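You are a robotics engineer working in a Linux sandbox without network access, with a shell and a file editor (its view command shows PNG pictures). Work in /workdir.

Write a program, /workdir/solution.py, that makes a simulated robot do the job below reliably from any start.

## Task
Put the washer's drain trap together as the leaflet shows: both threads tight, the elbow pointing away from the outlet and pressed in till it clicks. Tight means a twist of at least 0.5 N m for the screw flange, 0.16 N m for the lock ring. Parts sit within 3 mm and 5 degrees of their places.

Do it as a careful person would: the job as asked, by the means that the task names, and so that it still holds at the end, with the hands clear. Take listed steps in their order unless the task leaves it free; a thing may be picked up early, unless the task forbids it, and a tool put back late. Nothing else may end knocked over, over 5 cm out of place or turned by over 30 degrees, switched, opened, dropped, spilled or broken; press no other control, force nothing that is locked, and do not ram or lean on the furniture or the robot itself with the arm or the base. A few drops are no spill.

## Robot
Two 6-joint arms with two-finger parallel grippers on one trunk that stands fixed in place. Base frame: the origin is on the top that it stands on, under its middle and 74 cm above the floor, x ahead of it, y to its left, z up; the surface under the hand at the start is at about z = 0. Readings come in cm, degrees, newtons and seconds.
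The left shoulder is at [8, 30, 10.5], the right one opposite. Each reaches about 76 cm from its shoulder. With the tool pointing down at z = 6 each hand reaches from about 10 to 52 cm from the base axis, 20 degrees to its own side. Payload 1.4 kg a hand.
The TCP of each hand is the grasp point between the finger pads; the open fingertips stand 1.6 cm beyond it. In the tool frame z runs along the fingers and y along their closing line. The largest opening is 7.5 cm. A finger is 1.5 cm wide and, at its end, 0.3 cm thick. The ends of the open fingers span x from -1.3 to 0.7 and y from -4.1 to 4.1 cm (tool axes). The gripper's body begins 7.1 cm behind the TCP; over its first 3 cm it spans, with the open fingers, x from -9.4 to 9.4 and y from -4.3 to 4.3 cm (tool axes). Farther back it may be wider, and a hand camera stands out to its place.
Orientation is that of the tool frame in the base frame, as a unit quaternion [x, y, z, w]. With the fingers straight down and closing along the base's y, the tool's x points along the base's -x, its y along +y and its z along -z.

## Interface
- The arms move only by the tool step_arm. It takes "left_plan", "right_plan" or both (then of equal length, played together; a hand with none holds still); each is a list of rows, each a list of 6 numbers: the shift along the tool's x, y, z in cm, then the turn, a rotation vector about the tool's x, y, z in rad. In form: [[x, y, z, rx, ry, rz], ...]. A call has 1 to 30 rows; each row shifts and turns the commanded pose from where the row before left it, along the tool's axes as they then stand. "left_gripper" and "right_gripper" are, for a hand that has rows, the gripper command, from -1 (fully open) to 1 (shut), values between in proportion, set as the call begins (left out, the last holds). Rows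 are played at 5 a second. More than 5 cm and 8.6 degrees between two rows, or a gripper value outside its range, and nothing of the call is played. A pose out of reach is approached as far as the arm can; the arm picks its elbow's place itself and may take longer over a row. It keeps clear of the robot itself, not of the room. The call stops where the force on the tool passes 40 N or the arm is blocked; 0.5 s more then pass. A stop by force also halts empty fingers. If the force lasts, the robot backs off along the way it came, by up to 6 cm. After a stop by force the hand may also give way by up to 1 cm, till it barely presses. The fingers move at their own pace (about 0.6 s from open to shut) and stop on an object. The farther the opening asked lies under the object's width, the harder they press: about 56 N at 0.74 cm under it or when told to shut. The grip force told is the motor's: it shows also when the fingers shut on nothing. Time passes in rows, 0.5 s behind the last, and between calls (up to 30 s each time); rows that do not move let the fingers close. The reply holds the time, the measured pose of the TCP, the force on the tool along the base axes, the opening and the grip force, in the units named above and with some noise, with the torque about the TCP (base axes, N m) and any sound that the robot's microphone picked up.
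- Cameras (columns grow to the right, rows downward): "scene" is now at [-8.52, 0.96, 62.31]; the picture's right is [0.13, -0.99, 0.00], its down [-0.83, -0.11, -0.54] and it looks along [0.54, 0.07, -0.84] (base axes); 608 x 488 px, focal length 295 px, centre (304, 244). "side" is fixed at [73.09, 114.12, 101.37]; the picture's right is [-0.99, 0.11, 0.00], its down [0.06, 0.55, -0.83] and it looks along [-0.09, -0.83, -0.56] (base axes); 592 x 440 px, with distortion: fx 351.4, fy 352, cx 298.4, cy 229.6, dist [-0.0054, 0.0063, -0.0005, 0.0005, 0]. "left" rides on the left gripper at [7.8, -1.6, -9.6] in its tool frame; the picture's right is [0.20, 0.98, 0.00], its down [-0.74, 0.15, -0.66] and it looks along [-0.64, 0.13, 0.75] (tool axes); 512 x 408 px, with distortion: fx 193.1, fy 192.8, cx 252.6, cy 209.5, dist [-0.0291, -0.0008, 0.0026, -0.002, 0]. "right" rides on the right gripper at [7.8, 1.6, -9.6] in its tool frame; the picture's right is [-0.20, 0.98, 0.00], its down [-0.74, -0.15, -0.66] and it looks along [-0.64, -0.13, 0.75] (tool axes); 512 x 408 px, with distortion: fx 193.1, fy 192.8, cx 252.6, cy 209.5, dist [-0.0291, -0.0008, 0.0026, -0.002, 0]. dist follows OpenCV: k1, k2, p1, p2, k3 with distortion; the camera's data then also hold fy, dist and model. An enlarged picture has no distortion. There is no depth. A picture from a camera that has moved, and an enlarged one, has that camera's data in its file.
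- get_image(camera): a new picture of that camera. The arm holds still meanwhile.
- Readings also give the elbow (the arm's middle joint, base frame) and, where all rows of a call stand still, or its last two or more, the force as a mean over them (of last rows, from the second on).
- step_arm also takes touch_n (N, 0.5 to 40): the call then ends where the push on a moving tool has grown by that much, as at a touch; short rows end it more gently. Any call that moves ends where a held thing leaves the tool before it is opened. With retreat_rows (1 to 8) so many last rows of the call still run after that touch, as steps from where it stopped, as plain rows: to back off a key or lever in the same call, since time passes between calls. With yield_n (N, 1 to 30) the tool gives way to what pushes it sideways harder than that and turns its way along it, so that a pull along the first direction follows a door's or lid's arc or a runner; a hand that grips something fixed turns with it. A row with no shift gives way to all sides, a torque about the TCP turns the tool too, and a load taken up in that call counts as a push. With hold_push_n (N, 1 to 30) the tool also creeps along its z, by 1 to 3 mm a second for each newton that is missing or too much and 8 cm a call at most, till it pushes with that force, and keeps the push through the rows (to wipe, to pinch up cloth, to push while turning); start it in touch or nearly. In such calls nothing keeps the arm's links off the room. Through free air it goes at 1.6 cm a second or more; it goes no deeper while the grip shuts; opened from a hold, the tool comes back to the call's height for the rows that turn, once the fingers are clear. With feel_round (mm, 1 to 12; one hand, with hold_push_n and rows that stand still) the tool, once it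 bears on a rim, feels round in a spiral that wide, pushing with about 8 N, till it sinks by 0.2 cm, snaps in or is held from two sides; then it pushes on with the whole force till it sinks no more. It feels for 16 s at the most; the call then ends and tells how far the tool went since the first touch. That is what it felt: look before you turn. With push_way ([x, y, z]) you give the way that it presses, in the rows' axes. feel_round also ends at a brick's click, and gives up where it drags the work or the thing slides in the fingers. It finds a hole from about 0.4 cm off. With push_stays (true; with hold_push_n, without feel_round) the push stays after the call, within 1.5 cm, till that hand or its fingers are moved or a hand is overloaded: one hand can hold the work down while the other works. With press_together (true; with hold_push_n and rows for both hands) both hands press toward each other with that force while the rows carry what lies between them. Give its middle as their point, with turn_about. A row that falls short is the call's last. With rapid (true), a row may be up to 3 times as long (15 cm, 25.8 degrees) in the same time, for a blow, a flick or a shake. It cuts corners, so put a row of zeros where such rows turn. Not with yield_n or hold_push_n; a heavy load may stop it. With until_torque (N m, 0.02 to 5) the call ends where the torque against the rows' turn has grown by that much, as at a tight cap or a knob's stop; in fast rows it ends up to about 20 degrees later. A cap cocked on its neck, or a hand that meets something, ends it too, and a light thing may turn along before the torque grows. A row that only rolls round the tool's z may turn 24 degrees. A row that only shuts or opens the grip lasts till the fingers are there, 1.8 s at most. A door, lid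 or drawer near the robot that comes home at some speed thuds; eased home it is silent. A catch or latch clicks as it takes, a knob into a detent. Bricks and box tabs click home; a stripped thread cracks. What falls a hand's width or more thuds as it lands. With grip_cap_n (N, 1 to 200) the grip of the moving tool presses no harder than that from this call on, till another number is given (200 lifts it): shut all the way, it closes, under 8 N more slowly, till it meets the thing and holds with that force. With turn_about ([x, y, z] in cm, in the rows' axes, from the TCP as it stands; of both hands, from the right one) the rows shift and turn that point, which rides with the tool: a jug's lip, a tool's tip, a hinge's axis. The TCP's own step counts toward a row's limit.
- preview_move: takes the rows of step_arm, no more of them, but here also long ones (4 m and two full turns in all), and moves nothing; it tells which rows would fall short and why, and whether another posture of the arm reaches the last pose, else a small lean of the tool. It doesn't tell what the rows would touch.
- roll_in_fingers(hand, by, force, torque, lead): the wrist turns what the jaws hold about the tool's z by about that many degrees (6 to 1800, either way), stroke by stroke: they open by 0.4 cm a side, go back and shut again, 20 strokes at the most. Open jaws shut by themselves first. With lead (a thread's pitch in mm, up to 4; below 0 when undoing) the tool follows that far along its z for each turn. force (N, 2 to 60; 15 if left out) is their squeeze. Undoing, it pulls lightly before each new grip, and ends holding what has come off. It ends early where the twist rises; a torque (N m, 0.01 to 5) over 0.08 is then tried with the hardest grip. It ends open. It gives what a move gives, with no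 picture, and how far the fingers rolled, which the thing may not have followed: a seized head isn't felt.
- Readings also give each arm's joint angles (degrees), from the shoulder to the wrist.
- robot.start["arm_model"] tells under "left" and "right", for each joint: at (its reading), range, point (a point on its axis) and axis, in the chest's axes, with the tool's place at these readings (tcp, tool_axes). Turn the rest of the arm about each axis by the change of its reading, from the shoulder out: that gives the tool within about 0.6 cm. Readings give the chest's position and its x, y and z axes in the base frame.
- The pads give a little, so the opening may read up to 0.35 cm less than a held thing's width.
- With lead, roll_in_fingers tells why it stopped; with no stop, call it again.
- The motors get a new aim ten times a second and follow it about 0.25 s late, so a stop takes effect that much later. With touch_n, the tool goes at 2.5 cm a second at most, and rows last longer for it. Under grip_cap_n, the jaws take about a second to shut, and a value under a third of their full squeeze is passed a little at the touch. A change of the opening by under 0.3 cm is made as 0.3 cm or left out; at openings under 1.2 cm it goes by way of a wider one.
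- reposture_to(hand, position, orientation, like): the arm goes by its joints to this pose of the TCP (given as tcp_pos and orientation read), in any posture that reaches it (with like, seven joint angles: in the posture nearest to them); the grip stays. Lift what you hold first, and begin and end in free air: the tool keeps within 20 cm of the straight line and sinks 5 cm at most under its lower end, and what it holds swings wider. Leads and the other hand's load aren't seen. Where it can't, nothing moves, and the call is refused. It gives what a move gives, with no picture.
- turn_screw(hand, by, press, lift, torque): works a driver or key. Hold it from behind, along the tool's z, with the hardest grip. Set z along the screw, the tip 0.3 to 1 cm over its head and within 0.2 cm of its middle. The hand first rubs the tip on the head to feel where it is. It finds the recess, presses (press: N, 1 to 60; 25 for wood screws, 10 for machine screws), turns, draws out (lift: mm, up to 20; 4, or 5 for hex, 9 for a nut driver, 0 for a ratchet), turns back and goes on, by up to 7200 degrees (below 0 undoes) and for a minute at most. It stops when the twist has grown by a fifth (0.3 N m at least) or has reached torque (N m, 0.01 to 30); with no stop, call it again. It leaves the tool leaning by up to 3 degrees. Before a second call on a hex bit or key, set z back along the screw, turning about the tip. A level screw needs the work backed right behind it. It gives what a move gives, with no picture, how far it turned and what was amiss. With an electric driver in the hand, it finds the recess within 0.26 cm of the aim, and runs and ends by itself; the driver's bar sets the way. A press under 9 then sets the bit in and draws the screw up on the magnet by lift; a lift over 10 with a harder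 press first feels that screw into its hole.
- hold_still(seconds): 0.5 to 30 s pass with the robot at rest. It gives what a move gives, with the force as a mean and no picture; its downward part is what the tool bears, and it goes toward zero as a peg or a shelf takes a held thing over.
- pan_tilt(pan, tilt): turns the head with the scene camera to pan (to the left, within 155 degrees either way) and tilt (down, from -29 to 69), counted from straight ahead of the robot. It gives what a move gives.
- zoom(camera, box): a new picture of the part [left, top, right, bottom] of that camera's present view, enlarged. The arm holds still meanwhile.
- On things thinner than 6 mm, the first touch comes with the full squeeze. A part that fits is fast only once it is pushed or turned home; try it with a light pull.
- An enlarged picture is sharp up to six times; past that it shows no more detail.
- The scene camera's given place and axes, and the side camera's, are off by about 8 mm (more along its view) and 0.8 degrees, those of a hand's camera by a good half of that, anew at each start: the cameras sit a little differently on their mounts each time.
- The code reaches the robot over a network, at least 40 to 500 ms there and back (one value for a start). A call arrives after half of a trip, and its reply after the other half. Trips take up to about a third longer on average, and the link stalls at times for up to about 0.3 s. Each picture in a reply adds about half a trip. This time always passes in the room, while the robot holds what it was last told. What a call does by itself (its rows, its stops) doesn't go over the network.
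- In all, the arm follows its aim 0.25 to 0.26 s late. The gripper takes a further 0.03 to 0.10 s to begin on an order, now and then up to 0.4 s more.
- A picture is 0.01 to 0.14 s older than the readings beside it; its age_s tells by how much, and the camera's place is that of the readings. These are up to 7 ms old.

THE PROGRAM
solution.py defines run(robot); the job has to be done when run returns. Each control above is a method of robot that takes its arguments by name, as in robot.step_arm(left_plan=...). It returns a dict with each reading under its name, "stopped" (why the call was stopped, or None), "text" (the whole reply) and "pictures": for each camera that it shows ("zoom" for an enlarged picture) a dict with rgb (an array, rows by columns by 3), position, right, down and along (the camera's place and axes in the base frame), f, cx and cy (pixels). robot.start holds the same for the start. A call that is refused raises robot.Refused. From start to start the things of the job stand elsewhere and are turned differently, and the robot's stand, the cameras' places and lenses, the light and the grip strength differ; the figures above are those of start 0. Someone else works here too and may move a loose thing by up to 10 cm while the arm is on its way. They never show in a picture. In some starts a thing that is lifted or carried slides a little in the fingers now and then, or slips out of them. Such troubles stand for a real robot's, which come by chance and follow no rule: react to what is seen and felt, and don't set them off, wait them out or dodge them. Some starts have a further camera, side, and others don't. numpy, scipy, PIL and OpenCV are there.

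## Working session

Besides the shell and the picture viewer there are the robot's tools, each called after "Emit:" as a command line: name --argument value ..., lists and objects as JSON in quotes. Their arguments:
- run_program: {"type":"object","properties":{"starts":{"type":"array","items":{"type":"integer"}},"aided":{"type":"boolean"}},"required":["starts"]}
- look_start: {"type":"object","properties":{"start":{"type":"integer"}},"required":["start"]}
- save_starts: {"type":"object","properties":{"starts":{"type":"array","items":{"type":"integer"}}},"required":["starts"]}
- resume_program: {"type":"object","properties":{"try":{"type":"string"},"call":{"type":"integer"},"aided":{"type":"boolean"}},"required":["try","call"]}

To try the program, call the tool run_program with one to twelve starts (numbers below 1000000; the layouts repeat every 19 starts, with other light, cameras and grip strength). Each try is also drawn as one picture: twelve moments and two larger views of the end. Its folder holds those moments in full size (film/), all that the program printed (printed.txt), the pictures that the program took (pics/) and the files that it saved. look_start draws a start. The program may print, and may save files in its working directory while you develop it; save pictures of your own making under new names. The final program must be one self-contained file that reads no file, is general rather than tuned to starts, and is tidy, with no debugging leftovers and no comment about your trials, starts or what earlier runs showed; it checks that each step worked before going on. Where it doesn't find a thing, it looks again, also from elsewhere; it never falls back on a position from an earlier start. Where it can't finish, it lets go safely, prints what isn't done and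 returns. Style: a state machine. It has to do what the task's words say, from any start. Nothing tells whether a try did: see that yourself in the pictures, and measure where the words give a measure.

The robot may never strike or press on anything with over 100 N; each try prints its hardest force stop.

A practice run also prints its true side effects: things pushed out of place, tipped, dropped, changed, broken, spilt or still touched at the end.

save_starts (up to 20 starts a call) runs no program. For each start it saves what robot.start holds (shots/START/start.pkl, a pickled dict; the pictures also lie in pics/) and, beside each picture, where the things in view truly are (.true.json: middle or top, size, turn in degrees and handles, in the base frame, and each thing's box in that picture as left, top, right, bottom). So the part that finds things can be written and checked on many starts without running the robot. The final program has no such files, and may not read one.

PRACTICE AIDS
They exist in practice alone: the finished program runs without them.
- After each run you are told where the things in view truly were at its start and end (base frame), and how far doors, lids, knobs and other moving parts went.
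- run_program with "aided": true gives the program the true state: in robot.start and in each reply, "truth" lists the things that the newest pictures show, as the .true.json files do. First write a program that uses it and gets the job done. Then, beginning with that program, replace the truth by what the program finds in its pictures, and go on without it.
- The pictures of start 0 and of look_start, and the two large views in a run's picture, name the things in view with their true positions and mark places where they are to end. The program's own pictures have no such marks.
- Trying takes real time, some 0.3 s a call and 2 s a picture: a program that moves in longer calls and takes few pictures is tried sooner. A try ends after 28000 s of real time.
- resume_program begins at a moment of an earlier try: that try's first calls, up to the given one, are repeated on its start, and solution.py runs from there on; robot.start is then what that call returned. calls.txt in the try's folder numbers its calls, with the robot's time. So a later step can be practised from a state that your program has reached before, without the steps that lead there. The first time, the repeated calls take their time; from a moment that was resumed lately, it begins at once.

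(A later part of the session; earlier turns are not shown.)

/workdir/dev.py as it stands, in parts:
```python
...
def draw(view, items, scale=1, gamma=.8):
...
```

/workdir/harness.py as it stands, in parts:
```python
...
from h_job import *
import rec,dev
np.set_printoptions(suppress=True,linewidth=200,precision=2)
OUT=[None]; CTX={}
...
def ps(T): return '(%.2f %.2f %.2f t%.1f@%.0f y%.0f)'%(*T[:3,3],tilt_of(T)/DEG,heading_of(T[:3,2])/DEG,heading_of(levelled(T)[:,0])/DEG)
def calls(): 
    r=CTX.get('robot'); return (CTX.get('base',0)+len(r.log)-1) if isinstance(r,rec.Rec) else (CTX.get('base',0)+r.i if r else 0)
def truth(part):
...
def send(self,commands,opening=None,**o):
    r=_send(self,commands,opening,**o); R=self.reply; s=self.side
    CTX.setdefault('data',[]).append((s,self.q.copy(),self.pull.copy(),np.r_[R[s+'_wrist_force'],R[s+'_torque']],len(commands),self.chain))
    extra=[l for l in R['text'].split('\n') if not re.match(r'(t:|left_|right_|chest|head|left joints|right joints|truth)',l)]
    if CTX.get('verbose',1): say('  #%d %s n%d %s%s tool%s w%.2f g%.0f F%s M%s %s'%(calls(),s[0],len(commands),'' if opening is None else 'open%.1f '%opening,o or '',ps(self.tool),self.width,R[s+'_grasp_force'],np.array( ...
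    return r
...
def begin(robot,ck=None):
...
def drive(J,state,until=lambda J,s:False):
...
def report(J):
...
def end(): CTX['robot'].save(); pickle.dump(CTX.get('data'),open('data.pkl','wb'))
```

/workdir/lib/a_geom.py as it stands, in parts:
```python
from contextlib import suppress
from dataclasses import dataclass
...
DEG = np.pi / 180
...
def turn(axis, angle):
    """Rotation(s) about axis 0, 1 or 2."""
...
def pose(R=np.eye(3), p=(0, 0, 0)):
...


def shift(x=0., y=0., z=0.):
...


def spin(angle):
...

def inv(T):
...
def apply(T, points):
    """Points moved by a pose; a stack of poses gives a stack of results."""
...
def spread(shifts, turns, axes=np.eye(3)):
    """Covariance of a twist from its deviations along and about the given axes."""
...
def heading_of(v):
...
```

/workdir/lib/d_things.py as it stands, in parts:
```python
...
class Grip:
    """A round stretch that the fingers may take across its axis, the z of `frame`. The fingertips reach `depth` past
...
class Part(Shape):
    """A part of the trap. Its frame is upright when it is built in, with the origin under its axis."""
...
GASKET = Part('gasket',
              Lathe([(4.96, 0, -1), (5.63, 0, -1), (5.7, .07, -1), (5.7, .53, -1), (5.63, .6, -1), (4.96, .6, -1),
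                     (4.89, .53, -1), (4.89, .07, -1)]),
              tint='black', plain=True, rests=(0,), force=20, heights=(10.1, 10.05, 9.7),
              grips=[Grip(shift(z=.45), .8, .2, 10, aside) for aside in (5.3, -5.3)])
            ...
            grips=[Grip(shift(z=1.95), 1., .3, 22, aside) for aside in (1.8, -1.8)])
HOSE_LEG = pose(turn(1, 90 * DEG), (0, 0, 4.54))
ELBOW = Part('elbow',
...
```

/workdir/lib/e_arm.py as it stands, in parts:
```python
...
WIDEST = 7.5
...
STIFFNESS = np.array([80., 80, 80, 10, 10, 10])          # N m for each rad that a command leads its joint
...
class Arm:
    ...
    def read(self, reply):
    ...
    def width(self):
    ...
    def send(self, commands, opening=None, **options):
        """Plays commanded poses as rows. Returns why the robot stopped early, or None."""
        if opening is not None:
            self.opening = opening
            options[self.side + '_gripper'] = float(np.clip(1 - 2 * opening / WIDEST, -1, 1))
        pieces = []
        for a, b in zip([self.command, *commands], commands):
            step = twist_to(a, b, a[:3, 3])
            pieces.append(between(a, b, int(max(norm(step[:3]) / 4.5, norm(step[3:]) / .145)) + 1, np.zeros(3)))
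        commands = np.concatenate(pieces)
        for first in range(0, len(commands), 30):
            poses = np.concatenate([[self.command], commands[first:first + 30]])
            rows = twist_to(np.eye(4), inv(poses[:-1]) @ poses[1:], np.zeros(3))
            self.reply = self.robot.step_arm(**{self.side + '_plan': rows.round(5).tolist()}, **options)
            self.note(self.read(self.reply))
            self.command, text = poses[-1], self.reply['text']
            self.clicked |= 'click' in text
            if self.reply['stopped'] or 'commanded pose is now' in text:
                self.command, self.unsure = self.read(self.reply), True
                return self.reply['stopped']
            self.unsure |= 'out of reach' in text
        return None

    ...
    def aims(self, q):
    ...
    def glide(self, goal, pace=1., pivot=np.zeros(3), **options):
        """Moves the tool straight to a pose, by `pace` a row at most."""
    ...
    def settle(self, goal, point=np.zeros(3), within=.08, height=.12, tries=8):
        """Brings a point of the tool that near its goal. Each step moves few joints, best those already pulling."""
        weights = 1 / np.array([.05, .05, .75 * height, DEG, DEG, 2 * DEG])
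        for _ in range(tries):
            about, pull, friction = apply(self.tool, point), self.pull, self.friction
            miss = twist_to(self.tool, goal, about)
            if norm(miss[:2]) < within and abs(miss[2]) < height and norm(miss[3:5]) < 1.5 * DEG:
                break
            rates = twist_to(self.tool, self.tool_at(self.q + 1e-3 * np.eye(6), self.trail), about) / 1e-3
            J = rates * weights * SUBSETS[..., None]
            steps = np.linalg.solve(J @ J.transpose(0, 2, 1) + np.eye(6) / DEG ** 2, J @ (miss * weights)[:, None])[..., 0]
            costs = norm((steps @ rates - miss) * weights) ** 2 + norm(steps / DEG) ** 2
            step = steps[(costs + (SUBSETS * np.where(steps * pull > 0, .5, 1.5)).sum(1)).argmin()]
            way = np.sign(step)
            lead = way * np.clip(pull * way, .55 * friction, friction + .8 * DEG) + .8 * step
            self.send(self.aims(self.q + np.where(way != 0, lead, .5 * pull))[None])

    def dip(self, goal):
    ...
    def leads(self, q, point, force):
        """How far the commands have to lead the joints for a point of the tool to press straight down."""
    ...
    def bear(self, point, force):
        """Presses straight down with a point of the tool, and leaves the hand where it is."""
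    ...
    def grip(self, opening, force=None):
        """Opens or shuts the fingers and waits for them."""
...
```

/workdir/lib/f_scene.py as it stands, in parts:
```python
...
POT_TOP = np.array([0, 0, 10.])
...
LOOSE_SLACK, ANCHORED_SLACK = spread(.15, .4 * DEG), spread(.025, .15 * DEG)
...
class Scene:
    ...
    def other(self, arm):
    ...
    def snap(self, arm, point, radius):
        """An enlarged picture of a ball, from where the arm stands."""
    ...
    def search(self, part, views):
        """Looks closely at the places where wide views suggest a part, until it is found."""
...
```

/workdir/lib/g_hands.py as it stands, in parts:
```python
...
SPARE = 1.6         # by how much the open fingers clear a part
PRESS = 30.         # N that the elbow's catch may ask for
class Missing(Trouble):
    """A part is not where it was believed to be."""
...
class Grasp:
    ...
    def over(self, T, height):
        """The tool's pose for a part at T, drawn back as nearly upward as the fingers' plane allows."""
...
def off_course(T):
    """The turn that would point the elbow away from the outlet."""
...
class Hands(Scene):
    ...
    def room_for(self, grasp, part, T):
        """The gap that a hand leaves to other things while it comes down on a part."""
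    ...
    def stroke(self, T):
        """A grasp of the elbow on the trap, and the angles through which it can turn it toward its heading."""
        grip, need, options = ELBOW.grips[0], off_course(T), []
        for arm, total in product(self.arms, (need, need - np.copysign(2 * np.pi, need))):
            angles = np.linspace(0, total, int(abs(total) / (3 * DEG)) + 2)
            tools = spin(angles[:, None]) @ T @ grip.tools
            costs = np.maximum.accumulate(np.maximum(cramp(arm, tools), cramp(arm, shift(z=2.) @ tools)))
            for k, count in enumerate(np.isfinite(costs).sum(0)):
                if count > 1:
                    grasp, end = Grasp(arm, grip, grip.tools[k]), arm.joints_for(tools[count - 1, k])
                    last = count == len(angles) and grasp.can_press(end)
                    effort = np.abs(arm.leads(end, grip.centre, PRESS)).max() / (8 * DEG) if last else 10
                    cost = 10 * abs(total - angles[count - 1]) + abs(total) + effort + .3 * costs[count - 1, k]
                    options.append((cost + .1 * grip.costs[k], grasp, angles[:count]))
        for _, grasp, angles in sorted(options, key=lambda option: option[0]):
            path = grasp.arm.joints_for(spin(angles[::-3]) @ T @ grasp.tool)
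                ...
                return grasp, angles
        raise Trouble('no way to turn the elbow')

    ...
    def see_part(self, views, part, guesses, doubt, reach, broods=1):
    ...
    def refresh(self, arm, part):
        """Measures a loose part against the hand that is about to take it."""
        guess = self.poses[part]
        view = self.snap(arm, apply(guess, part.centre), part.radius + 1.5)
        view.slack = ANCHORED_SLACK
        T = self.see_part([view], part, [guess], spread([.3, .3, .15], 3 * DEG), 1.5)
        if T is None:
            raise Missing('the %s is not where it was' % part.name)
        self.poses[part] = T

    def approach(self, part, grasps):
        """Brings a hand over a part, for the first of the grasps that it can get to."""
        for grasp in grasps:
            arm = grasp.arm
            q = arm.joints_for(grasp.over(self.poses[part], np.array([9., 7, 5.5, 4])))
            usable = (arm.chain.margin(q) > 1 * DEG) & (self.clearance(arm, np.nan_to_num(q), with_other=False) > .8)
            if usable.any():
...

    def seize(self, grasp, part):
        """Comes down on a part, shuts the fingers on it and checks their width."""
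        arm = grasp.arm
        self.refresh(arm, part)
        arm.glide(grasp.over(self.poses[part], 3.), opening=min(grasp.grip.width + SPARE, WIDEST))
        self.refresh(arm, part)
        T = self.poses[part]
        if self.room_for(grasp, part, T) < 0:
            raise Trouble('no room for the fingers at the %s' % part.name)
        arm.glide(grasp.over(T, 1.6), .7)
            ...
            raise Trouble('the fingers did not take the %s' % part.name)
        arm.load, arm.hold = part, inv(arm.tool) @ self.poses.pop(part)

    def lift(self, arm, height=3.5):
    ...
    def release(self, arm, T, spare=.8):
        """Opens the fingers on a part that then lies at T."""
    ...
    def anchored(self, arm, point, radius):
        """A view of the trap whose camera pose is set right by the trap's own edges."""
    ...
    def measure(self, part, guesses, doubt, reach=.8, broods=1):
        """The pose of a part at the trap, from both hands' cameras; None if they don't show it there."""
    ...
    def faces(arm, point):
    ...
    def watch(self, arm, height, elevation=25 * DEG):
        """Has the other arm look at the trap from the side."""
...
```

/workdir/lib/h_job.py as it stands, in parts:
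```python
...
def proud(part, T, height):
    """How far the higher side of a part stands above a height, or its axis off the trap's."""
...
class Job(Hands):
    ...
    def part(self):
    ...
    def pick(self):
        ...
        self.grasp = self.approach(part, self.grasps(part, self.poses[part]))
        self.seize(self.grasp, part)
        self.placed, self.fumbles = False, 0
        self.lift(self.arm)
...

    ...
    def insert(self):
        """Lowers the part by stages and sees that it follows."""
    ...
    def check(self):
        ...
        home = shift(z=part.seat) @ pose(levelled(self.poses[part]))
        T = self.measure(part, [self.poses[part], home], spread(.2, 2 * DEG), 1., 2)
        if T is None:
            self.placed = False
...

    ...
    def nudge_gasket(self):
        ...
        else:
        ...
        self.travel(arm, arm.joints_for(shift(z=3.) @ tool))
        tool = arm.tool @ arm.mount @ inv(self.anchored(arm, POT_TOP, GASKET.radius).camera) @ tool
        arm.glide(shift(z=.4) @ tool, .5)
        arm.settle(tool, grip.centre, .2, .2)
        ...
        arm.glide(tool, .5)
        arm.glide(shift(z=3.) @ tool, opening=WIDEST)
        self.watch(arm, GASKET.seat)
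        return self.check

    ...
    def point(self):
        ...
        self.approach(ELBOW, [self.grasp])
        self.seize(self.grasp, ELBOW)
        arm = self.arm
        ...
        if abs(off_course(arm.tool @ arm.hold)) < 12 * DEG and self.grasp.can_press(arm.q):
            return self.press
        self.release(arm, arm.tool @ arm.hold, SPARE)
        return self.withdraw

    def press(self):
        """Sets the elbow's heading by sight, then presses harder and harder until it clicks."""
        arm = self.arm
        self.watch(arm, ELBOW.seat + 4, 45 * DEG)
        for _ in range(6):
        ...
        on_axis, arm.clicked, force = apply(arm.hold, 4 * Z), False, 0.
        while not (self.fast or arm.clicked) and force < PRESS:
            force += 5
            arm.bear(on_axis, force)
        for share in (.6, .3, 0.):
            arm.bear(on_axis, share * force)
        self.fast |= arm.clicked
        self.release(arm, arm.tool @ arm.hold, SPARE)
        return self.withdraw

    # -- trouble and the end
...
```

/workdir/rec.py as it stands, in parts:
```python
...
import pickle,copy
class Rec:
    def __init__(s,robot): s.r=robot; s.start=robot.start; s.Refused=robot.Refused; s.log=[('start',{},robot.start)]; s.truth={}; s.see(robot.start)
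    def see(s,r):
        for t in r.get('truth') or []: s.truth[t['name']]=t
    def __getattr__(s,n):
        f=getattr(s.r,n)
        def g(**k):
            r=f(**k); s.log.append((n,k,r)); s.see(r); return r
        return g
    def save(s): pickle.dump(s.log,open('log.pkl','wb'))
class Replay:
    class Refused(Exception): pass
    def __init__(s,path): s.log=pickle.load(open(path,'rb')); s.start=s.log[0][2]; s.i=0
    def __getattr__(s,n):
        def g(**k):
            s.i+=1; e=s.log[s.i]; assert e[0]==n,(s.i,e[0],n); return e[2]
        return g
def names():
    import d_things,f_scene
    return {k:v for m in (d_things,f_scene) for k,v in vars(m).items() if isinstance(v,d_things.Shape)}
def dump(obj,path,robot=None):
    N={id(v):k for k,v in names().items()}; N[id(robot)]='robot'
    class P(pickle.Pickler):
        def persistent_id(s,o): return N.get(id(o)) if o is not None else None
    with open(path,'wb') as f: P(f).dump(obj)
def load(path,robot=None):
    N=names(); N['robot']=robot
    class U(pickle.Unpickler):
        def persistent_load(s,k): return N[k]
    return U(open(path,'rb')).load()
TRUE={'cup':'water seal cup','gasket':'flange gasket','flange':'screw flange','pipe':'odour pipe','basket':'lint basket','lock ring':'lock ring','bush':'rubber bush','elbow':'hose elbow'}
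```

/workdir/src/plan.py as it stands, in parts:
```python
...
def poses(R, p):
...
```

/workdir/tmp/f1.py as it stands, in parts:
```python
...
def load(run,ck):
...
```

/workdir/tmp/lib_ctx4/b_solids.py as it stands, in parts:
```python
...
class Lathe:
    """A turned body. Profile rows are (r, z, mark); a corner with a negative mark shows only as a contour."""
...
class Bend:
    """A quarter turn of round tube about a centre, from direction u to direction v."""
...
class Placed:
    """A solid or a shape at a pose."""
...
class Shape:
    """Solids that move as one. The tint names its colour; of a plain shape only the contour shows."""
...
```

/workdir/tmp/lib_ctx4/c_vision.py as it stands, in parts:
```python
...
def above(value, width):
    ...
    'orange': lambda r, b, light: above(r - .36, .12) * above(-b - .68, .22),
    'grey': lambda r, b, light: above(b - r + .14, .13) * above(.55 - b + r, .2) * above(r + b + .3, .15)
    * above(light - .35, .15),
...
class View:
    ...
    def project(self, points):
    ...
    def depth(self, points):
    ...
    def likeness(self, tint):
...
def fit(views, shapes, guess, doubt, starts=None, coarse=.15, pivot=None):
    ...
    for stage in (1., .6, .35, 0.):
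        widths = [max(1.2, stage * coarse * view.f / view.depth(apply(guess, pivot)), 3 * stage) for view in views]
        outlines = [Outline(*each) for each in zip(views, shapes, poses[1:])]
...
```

View /workdir/tmp/m.png

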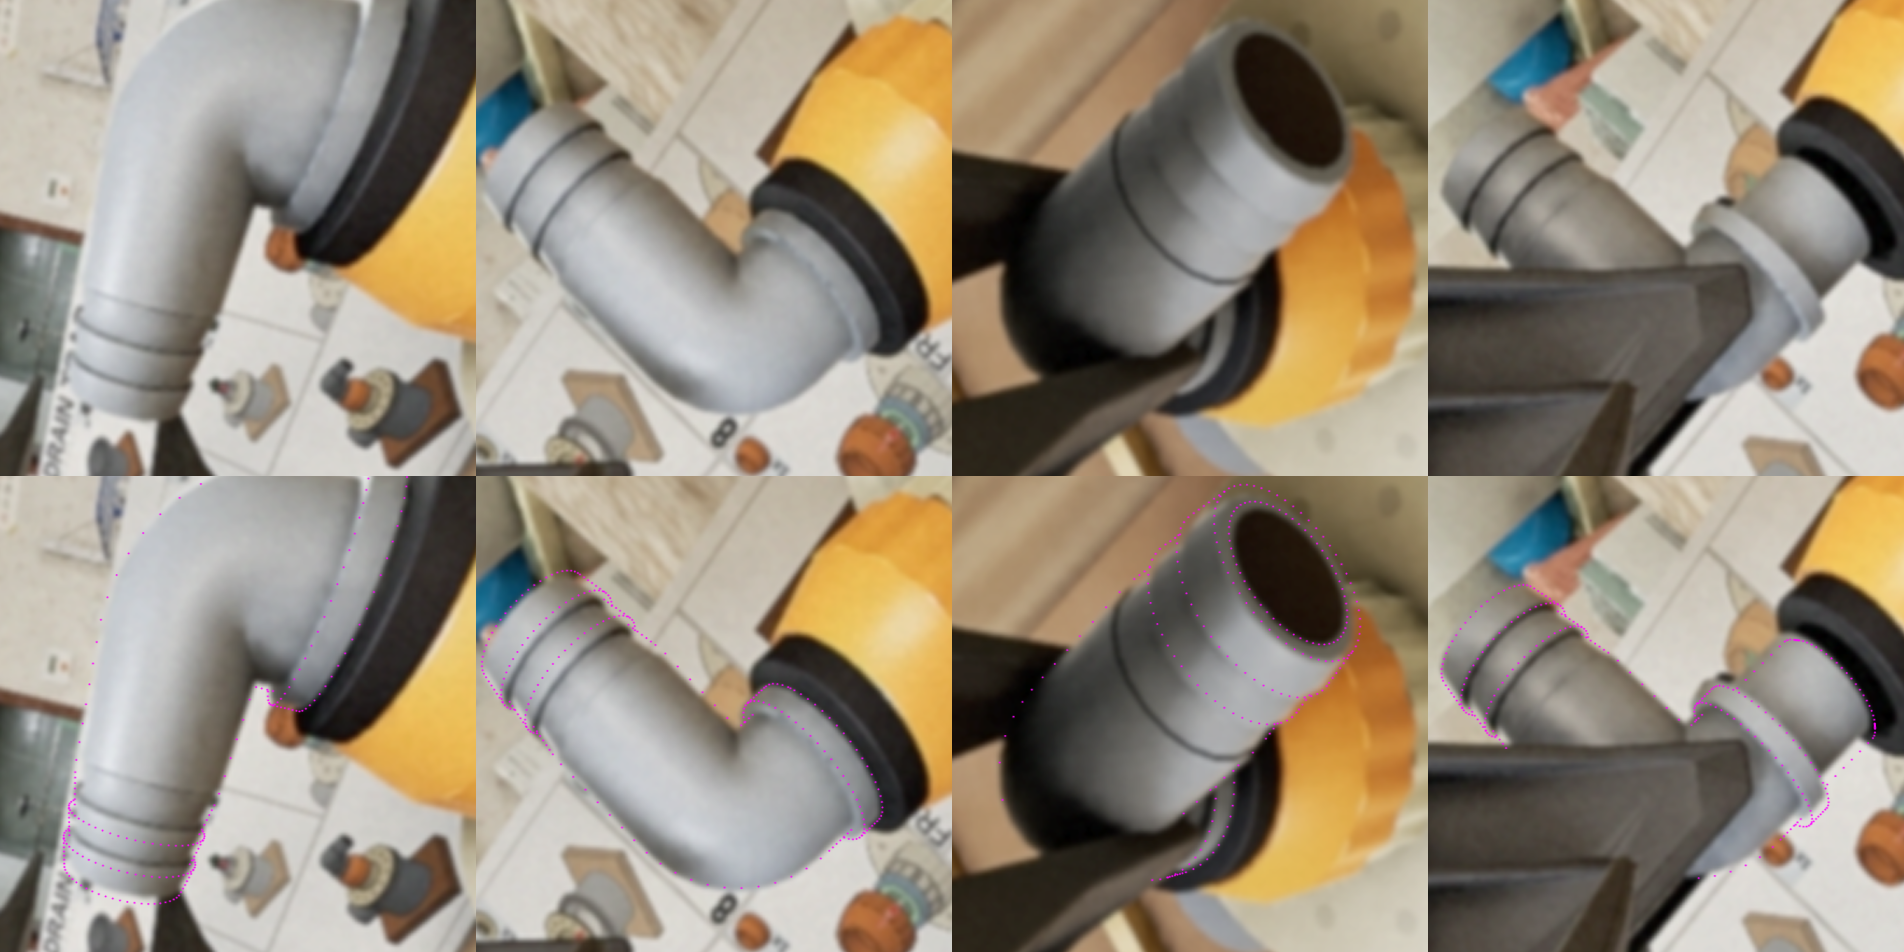

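```bash
cd /workdir; cat > tmp/fitelbow.py <<'E'
import sys; sys.path[:0]=['/workdir/lib','/workdir']
from harness import *
C=rec.load('tmp/cases_035_start0.pkl')
C=[c for c in C if c['call'] in (749,753,755,769,774,790,794,797,802,805,808,813,818,833,847,852,854,877,907,933,956,1009)]
for c in C:
    for v in c['views']: v.image=v.image.astype(np.float32)
P=dict(R=1.5,B=1.3,H=4.54,s0=3.7,r0=1.32,b1=4.5,b2=5.25,rb=1.42,e=5.95,re=1.27,bore=1.05,rc=1.8,c0=2.,c1=2.45,rs=1.44)
def model(P):
    globals().update({'_'+k:v for k,v in P.items()})
    leg=pose(turn(1,90*DEG),(0,0,_H))
    return Shape(Lathe([(1.1,0,1),(_rs-.1,0,-1),(_rs,.1,-1),(_rs,_c0,0),(_rc,_c0,1),(_rc,_c1,.7),(_R,_c1,0),(_R,_H-_B,0),(1.1,_H-_B,0)]),
      Bend((_B,0,_H-_B),-X,Z,_B,_R),
      Placed(Lathe([(_bore,_B,0),(_R,_B,0),(_R,_s0,.5),(_r0,_s0+.02,0),(_r0,_b1,0),(_rb,_b1,.5),(_r0,_b2,0),(_rb,_b2,.5),(_re,_e,.5),(_bore,_e,1)]),leg),tint='grey')
def truthpose(c,S):
    t=c['truth']; B=np.array(c['pot']['centre'])*[1,1,0]-[0,.6,0]
    return pose(p=np.array(t['centre'])-B)@spin(t['yaw']*DEG)@shift(-2.1,0,-3.05)
def value(P,show=False):
    S=model(P); tot=0
    for c in C:
        anch=len(c['views'])==2 and c['truth']['tilt']==0
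        g=truthpose(c,S) if anch else c.get('best',c['fit'])
        f=fit(c['views'],S,g,spread(.05,.6*DEG) if anch else spread(.3,2*DEG),None,.07)
        if show:
            c['best']=f.pose; print(c['call'],len(c['views']),'%.2f %.0f'%(f.score,f.evidence),ps(f.pose),ps(truthpose(c,S)))
        tot+=f.score
    return tot/len(C)
best=value(P,True); print(best)
for step in (.06,.04,.02):
    for k in P:
        for d in (step,-step):
            moved=False
            while True:
                Q=dict(P); Q[k]=round(Q[k]+d,3); v=value(Q)
                if v<=best+.0005: break
                P,best,moved=Q,v,True
            if moved: break
    print(step,'%.3f'%best,P,flush=True)
value(P,True)
E
time python3 tmp/fitelbow.py | tail -26
```

```text
0.3243387331968477
0.06 0.368 {'R': 1.56, 'B': 1.3, 'H': 4.42, 's0': 3.76, 'r0': 1.32, 'b1': 4.44, 'b2': 5.25, 'rb': 1.42, 'e': 6.01, 're': 1.27, 'bore': 1.05, 'rc': 1.8, 'c0': 1.94, 'c1': 2.45, 'rs': 1.44}
0.04 0.374 {'R': 1.52, 'B': 1.3, 'H': 4.42, 's0': 3.8, 'r0': 1.32, 'b1': 4.44, 'b2': 5.25, 'rb': 1.42, 'e': 6.05, 're': 1.27, 'bore': 1.05, 'rc': 1.8, 'c0': 1.94, 'c1': 2.45, 'rs': 1.44}
0.02 0.380 {'R': 1.52, 'B': 1.3, 'H': 4.44, 's0': 3.8, 'r0': 1.32, 'b1': 4.44, 'b2': 5.25, 'rb': 1.42, 'e': 6.05, 're': 1.27, 'bore': 1.07, 'rc': 1.78, 'c0': 1.94, 'c1': 2.45, 'rs': 1.44}
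749 2 0.44 12 (0.02 0.01 15.35 t0.1@-139 y83) (0.04 0.02 15.35 t0.0@0 y83)
753 1 0.39 10 (-0.36 0.08 15.36 t1.3@-81 y82) (0.04 0.02 15.35 t0.0@0 y83)
755 1 0.25 0 (-0.39 -0.48 15.32 t1.5@-35 y80) (0.04 0.02 15.35 t0.0@0 y83)
769 1 0.33 4 (0.45 0.10 15.57 t2.7@-166 y-150) (0.02 0.05 15.35 t0.0@0 y-150)
774 1 0.48 24 (0.26 0.26 15.50 t0.5@169 y-150) (0.02 0.05 15.35 t0.0@0 y-150)
790 1 0.46 29 (0.05 0.26 18.90 t0.7@120 y-150) (-0.08 0.05 18.75 t0.0@0 y-150)
794 1 0.34 12 (-0.29 -0.08 19.34 t0.4@-56 y-101) (-0.30 -0.34 19.25 t0.0@0 y-101)
797 2 0.34 9 (-0.34 -0.11 19.38 t1.5@-74 y-100) (-0.34 -0.23 19.25 t0.0@0 y-100)
802 2 0.36 11 (-0.14 -0.16 17.63 t2.5@86 y-101) (-0.10 0.06 17.75 t0.0@0 y-101)
805 2 0.36 9 (0.03 0.12 16.13 t2.6@51 y-101) (0.00 0.16 16.25 t0.0@0 y-101)
808 2 0.37 7 (0.01 0.05 15.37 t0.2@55 y-101) (0.00 0.06 15.35 t0.0@0 y-101)
813 2 0.37 8 (0.00 -0.03 15.36 t0.1@-88 y-101) (0.00 -0.04 15.35 t0.0@0 y-101)
818 1 0.33 6 (0.02 0.38 15.40 t0.7@-142 y-100) (0.00 -0.04 15.35 t0.0@0 y-101)
833 2 0.30 4 (-0.02 0.02 15.35 t0.1@-167 y-90) (-0.00 0.00 15.35 t0.0@0 y-90)
847 2 0.31 5 (-0.01 -0.02 15.14 t0.3@-72 y-90) (-0.00 0.00 15.15 t0.0@0 y-90)
852 1 0.53 11 (-0.14 0.14 15.16 t3.6@-81 y-89) (-0.00 0.00 15.15 t0.0@0 y-90)
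854 1 0.38 8 (-0.01 0.06 15.28 t2.1@-61 y-89) (-0.00 0.00 15.15 t0.0@0 y-90)
877 2 0.39 11 (0.01 0.12 15.34 t0.3@-99 y-90) (0.10 0.00 15.25 t0.0@0 y-90)
907 2 0.40 11 (-0.02 0.01 15.14 t0.1@-161 y-90) (-0.00 0.00 15.15 t0.0@0 y-90)
933 2 0.37 6 (-0.02 -0.05 15.23 t0.5@-39 y-90) (0.20 0.00 15.25 t0.0@0 y-90)
956 2 0.42 12 (-0.03 0.01 15.15 t0.1@123 y-89) (-0.04 -0.00 15.15 t0.0@0 y-89)
1009 2 0.43 13 (-0.04 0.00 15.17 t0.0@144 y-89) (-0.04 -0.00 15.15 t0.0@0 y-89)
real	1m10.388s
user	1m10.218s
sys	0m0.149s
```

```bash
cd /workdir; cat > tmp/v.py <<'E'
import sys; sys.path[:0]=['/workdir/lib','/workdir']
src=open('tmp/fitelbow.py').read().split('best=value')[0]; exec(src)
P={'R': 1.52, 'B': 1.3, 'H': 4.44, 's0': 3.8, 'r0': 1.32, 'b1': 4.44, 'b2': 5.25, 'rb': 1.42, 'e': 6.05, 're': 1.27, 'bore': 1.07, 'rc': 1.78, 'c0': 1.94, 'c1': 2.45, 'rs': 1.44}
S=model(P); ims=[]; lk=[]
for call,k in ((755,0),(813,0),(877,1),(802,0),(818,0)):
    c=[c for c in C if c['call']==call][0]; v=c['views'][k]
    f=fit(c['views'],S,truthpose(c,S),spread(.3,2*DEG),None,.1); print(call,f.score,ps(f.pose))
    u=v.project(apply(f.pose,ELBOW.centre)); r=95
    im=dev.draw(v,[(S,f.pose)],4); x,y=(np.clip(u,r,v.size-r)*4).astype(int); ims.append(im[y-4*r:y+4*r,x-4*r:x+4*r])
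    L=cv2.resize((v.likeness('grey')*255).astype(np.uint8),None,fx=4,fy=4); lk.append(cv2.cvtColor(L[y-4*r:y+4*r,x-4*r:x+4*r],8)); print(v.cast)
cv2.imwrite('tmp/m.png',cv2.resize(np.vstack([np.hstack(ims),np.hstack(lk)]),None,fx=.52,fy=.52,interpolation=cv2.INTER_AREA))
E
python3 tmp/v.py
```

```text
755 0.32082847973029655 (0.08 -0.03 15.43 t0.4@-86 y83)
[-0.08  0.07]
813 0.3639285445010816 (-0.00 -0.02 15.38 t0.5@-88 y-101)
[-0.08  0.07]
877 0.38774942350534874 (0.01 0.07 15.32 t0.1@49 y-90)
[-0.05  0.06]
802 0.3564040817457721 (-0.16 -0.14 17.64 t2.3@82 y-101)
[-0.08  0.07]
818 0.2543246047555597 (-0.12 -0.17 15.35 t1.9@74 y-101)
[-0.05  0.06]
```

View /workdir/tmp/m.png

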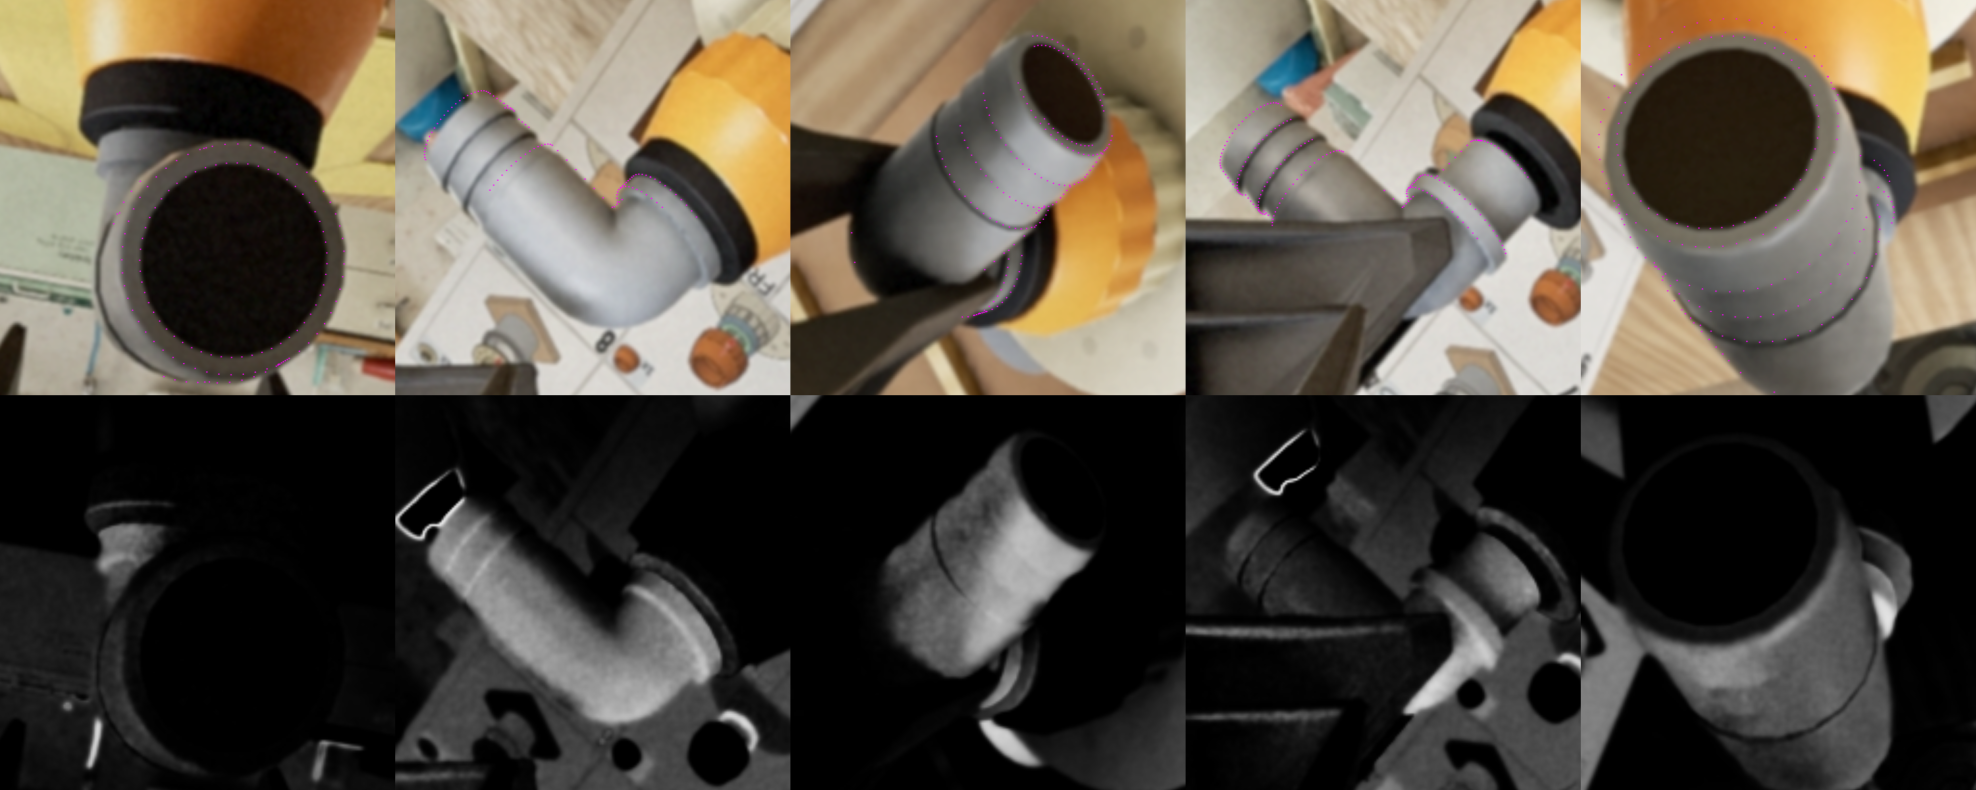

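```bash
cd /workdir; python3 - <<'E'
def sub(path,a,b):
    s=open(path).read(); assert s.count(a)==1,(path,a); open(path,'w').write(s.replace(a,b))
d='lib/d_things.py'; s=open(d).read()
a=s.index("HOSE_LEG = "); b=s.index("PARTS = ")
s=s[:a]+'''HOSE_LEG = pose(turn(1, 90 * DEG), (0, 0, 4.46))
ELBOW = Part('elbow',
             Lathe([(1.1, 0, 1), (1.34, 0, -1), (1.44, .1, -1), (1.44, 1.97, 0), (1.78, 1.97, 1), (1.78, 2.47, .7),
                    (1.52, 2.47, 0), (1.52, 3.16, 0), (1.1, 3.16, 0)]),
             Bend((1.3, 0, 3.16), -X, Z, 1.3, 1.52),
             Placed(Lathe([(1.06, 1.3, 0), (1.52, 1.3, 0), (1.52, 3.8, .5), (1.32, 3.82, 0), (1.32, 4.44, 0),
                           (1.42, 4.44, -1), (1.32, 5.25, 0), (1.42, 5.25, -1), (1.27, 6.03, -1), (1.06, 6.03, 1)]),
                    HOSE_LEG),
             tint='grey', match=.3, rests=(0, 97, -97), force=40, heights=(17.15, 15.6, 15.15),
             grips=[Grip(shift(.5, 0, 4.1), 3.1, .9, step=180), Grip(HOSE_LEG @ shift(z=3.), 3.1, .55, 80, step=5)])
'''+s[b:]
open(d,'w').write(s)
sub('lib/c_vision.py',"above(b - r + .14, .13) * above(.55 - b + r, .2)","above(b - r + .22, .14) * above(.55 - b + r, .2)")
sub('lib/c_vision.py',"""        widths = [max(1.2, stage * coarse * view.f / view.depth(apply(guess, pivot)), 3 * stage) for view in views]""",
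"""        widths = [max(1.2, 3 * stage, max(stage * coarse, .025) * view.f / max(view.depth(apply(guess, pivot)), 5))
                  for view in views]""")
e='lib/e_arm.py'
sub(e,"self.clicked |= 'click' in text","self.clicked |= bool(re.search(r'heard:.*(snap|click)', text))")
sub('lib/a_geom.py',"from contextlib","import re\nfrom contextlib")
sub(e,"""            lead = way * np.clip(pull * way, .55 * friction, friction + .8 * DEG) + .8 * step
            self.send(self.aims(self.q + np.where(way != 0, lead, .5 * pull))[None])
""","""            more = np.maximum(.8 * np.abs(step), .25 * friction * stuck)
            lead, before = way * (np.clip(pull * way, .55 * friction, friction + 1.5 * DEG) + more), self.q
            self.send(self.aims(self.q + np.where(way != 0, lead, .5 * pull))[None])
            stuck = (way != 0) & (np.abs(self.q - before) < .03 * DEG)
""")
sub(e,"""2 * DEG])
        for _ in range(tries):""","""2 * DEG])
        stuck = np.zeros(6)
        for _ in range(tries):""")
g='lib/g_hands.py'
sub(g,"""        guess = self.poses[part]
        view = self.snap(arm, apply(guess, part.centre), part.radius + 1.5)
        view.slack = ANCHORED_SLACK
        T = self.see_part([view], part, [guess], spread([.3, .3, .15], 3 * DEG), 1.5)
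        if T is None:
            raise Missing('the %s is not where it was' % part.name)
        self.poses[part] = T
""","""        guess = self.poses[part]
        view = self.snap(arm, apply(guess, part.centre), part.radius + 1.5)
        view.slack = ANCHORED_SLACK
        T = self.see_part([view], part, [guess], spread([.3, .3, .15], 3 * DEG), 1.5)
        if T is None:
            raise Missing('the %s is not where it was' % part.name)
        self.poses[part] = T
        return T

    def drift(self, arm, part):
        \"\"\"Where the trap, with a part on it, stands by an arm's own reckoning.\"\"\"
        view = self.anchored(arm, apply(self.poses[part], part.centre), part.radius)
        return arm.tool @ arm.mount @ inv(view.camera)
""")
sub(g,"""    def seize(self, grasp, part):
        \"\"\"Comes down on a part, shuts the fingers on it and checks their width.\"\"\"
        arm = grasp.arm
        self.refresh(arm, part)
        arm.glide(grasp.over(self.poses[part], 3.), opening=min(grasp.grip.width + SPARE, WIDEST))
        self.refresh(arm, part)
        T = self.poses[part]
        if self.room_for(grasp, part, T) < 0:
""","""    def seize(self, grasp, part, on_trap):
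        \"\"\"Comes down on a part, shuts the fingers on it and checks their width.\"\"\"
        arm = grasp.arm
        T = self.poses[part] if on_trap else self.refresh(arm, part)
        arm.glide(grasp.over(T, 3.), opening=min(grasp.grip.width + SPARE, WIDEST))
        T = self.drift(arm, part) @ T if on_trap else self.refresh(arm, part)
        if self.room_for(grasp, part, self.poses[part]) < 0:
""")
sub(g,"""        arm.load, arm.hold = part, inv(arm.tool) @ self.poses.pop(part)
""","""        arm.load, arm.hold = part, inv(arm.tool) @ T
        del self.poses[part]
""")
sub(g,"""effort = np.abs(arm.leads(end, grip.centre, PRESS)).max() / (8 * DEG) if last else 10""","""effort = arm.leads(end, grip.centre, PRESS) ** 2 @ STIFFNESS if last else 12""")
h='lib/h_job.py'
sub(h,"self.seize(self.grasp, part)\n","self.seize(self.grasp, part, self.placed)\n")
sub(h,"self.seize(self.grasp, ELBOW)","self.seize(self.grasp, ELBOW, True)")
sub(h,"""        tool = arm.tool @ arm.mount @ inv(self.anchored(arm, POT_TOP, GASKET.radius).camera) @ tool
""","""        tool = self.drift(arm, GASKET) @ tool
""")
sub(h,"""        self.refresh(arm, part)
        self.axis = self.poses[part][:3, 3] - self.level * Z
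        self.poses[part] = shift(z=self.level)
""","""        self.axis = apply(self.drift(arm, part), self.level * Z) - self.level * Z
""")
sub(h,"""        self.poses[part] = T
        if part is ELBOW and proud(part, T, part.release) < .45:
            return self.next_part if self.fast and abs(off_course(T)) < 3 * DEG else self.point
""","""        self.poses[part] = T
        if part is ELBOW and not self.fast and proud(part, T, part.release) < .45:
            return self.point
        if part is ELBOW and self.fast and abs(off_course(T)) > 5 * DEG:
            self.faults.append('the elbow does not point away from the outlet')
""")
sub(h,"""        T = self.measure(part, [self.poses[part], home], spread(.2, 2 * DEG), 1., 2)
""","""        if not self.faces(self.other(self.arm), part.entry * Z):
            self.watch(self.arm, part.entry)
        T = self.measure(part, [self.poses[part], home], spread(.2, np.array([2, 2, 4]) * DEG), 1., 2)
""")
sub(h,"""        arm.glide(shift(z=3.) @ tool, opening=WIDEST)
        self.watch(arm, GASKET.seat)
""","""        arm.glide(shift(z=3.) @ tool, opening=WIDEST)
""")
sub(h,"""            return self.press
        self.release(arm, arm.tool @ arm.hold, SPARE)
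        return self.withdraw
""","""            return self.press
        return self.leave_elbow

    def leave_elbow(self):
        heading = heading_of((self.arm.tool @ self.arm.hold)[:3, 0])
        self.release(self.arm, shift(z=ELBOW.seat + .2 * (not self.fast)) @ spin(heading), SPARE)
        return self.withdraw
""")
sub(h,"""        while not (self.fast or arm.clicked) and force < PRESS:
            force += 5
            arm.bear(on_axis, force)
        for share in (.6, .3, 0.):
            arm.bear(on_axis, share * force)
        self.fast |= arm.clicked
        self.release(arm, arm.tool @ arm.hold, SPARE)
        return self.withdraw
""","""        while not arm.clicked and force < PRESS:
            force += 4
            if arm.bear(on_axis, force):
                force = 0.
                break
        for share in (.6, .3, 0.):
            arm.bear(on_axis, share * force)
        self.fast = arm.clicked
        return self.leave_elbow
""")
E
python3 tmp/cover.py | head -8 | cut -c1-150
cat > solution.py <<'E'
import sys; sys.path.insert(0,'/workdir')
from harness import *
def run(robot):
    J,s=begin(robot)
    drive(J,s)
    report(J)
    end()
E
df -h /workdir | tail -1; du -sh runs tmp; free -m | head -2; grep -c . runs/035_start0/calls.txt; ls -la runs/035_start0/log.pkl
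```

```text
0 [36.5  7. ] 82 l p62 h30 +128 | r p37 h90 +60 lead[10.  7. 14.  8. -0.] q[ 30.  39.  83. -26. -40.] 0.0s
0 [36.5  7. ] 170 r p57 h90 +100 lead[10.  8. 22. 12. -0.] q[ 15.  72.  50. -41. -34.] 0.0s
0 [36.5  7. ] 0 l p32 h-90 -90 lead[ 8.  6.  9. -8.  0.] q[15. 58. 89. 27. 55.] 0.0s
0 [36.5  7. ] -90 l p37 h-90 +0 lead[  8.   7.  10. -10.   0.] q[13. 63. 85. 32. 56.] 0.0s
1 [36.5 -3. ] 82 r p72 h-25 -107 | l p37 h-90 -65 lead[ 9.  7. 14. -8.  0.] q[25. 47. 82. 27. 43.] 0.0s
1 [36.5 -3. ] 170 r p37 h90 +100 lead[ 8.  7. 11. 10.  0.] q[ 15.  60.  83. -31. -52.] 0.0s
1 [36.5 -3. ] 0 l p37 h-90 -90 lead[ 9.  7. 14. -8.  0.] q[25. 47. 82. 27. 43.] 0.0s
1 [36.5 -3. ] -90 r p32 h90 +0 lead[ 8.  6. 10.  8.  0.] q[ 19.  54.  88. -26. -51.] 0.0s
/dev/vda        252G  3.8G   78G   5% /
2.0G	runs
322M	tmp
               total        used        free      shared  buff/cache   available
Mem:            3984         351        3296          13         563        3632
1189
-rw-r--r-- 1 agent agent 64402219 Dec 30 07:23 runs/035_start0/log.pkl
```

```bash
cd /workdir; python3 - <<'E'
s=open('rec.py').read()
a=s.index("class Rec:"); b=s.index("def names")
s=s[:a]+'''class Rec:
    def __init__(s,robot):
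        s.r=robot; s.start=robot.start; s.Refused=robot.Refused; s.i=0; s.f=open('log.pkl','wb'); s.truth={}; s.put(('start',{},robot.start))
    def put(s,e):
        pickle.dump(e,s.f); s.f.flush()
        if isinstance(e[2],dict):
            for t in e[2].get('truth') or []: s.truth[t['name']]=t
    def __getattr__(s,n):
        f=getattr(s.r,n)
        def g(**k):
            try: r=f(**k)
            except s.Refused as x: s.put((n,k,str(x))); s.i+=1; raise
            s.i+=1; s.put((n,k,r)); return r
        return g
    def save(s): s.f.close()
def entries(path):
    with open(path,'rb') as f:
        while True:
            try: e=pickle.load(f)
            except EOFError: return
            if isinstance(e,list): yield from e
            else: yield e
class Replay:
    class Refused(Exception): pass
    def __init__(s,path,skip=0):
        s.log=entries(path); s.start=next(s.log)[2]; s.i=0
        for _ in range(skip): s.start=next(s.log)[2]
    def __getattr__(s,n):
        def g(**k):
            s.i+=1; e=next(s.log); assert e[0]==n,(s.i,e[0],n)
            if isinstance(e[2],str): raise s.Refused(e[2])
            return e[2]
        return g
'''+s[b:]
open('rec.py','w').write(s)
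s=open('harness.py').read()
s=s.replace("""return (CTX.get('base',0)+len(r.log)-1) if isinstance(r,rec.Rec) else (CTX.get('base',0)+r.i if r else 0)""","""return CTX.get('base',0)+r.i if r else 0""")
s=s.replace("""(t:|left_|right_|chest|head|left joints|right joints|truth)""","""(t:|left_|right_|chest|head|left joints|right joints|truth|stops so far)""")
open('harness.py','w').write(s)
E
python3 -c "
import sys; sys.path.insert(0,'/workdir')
import harness"
```

```text
(no output)
```

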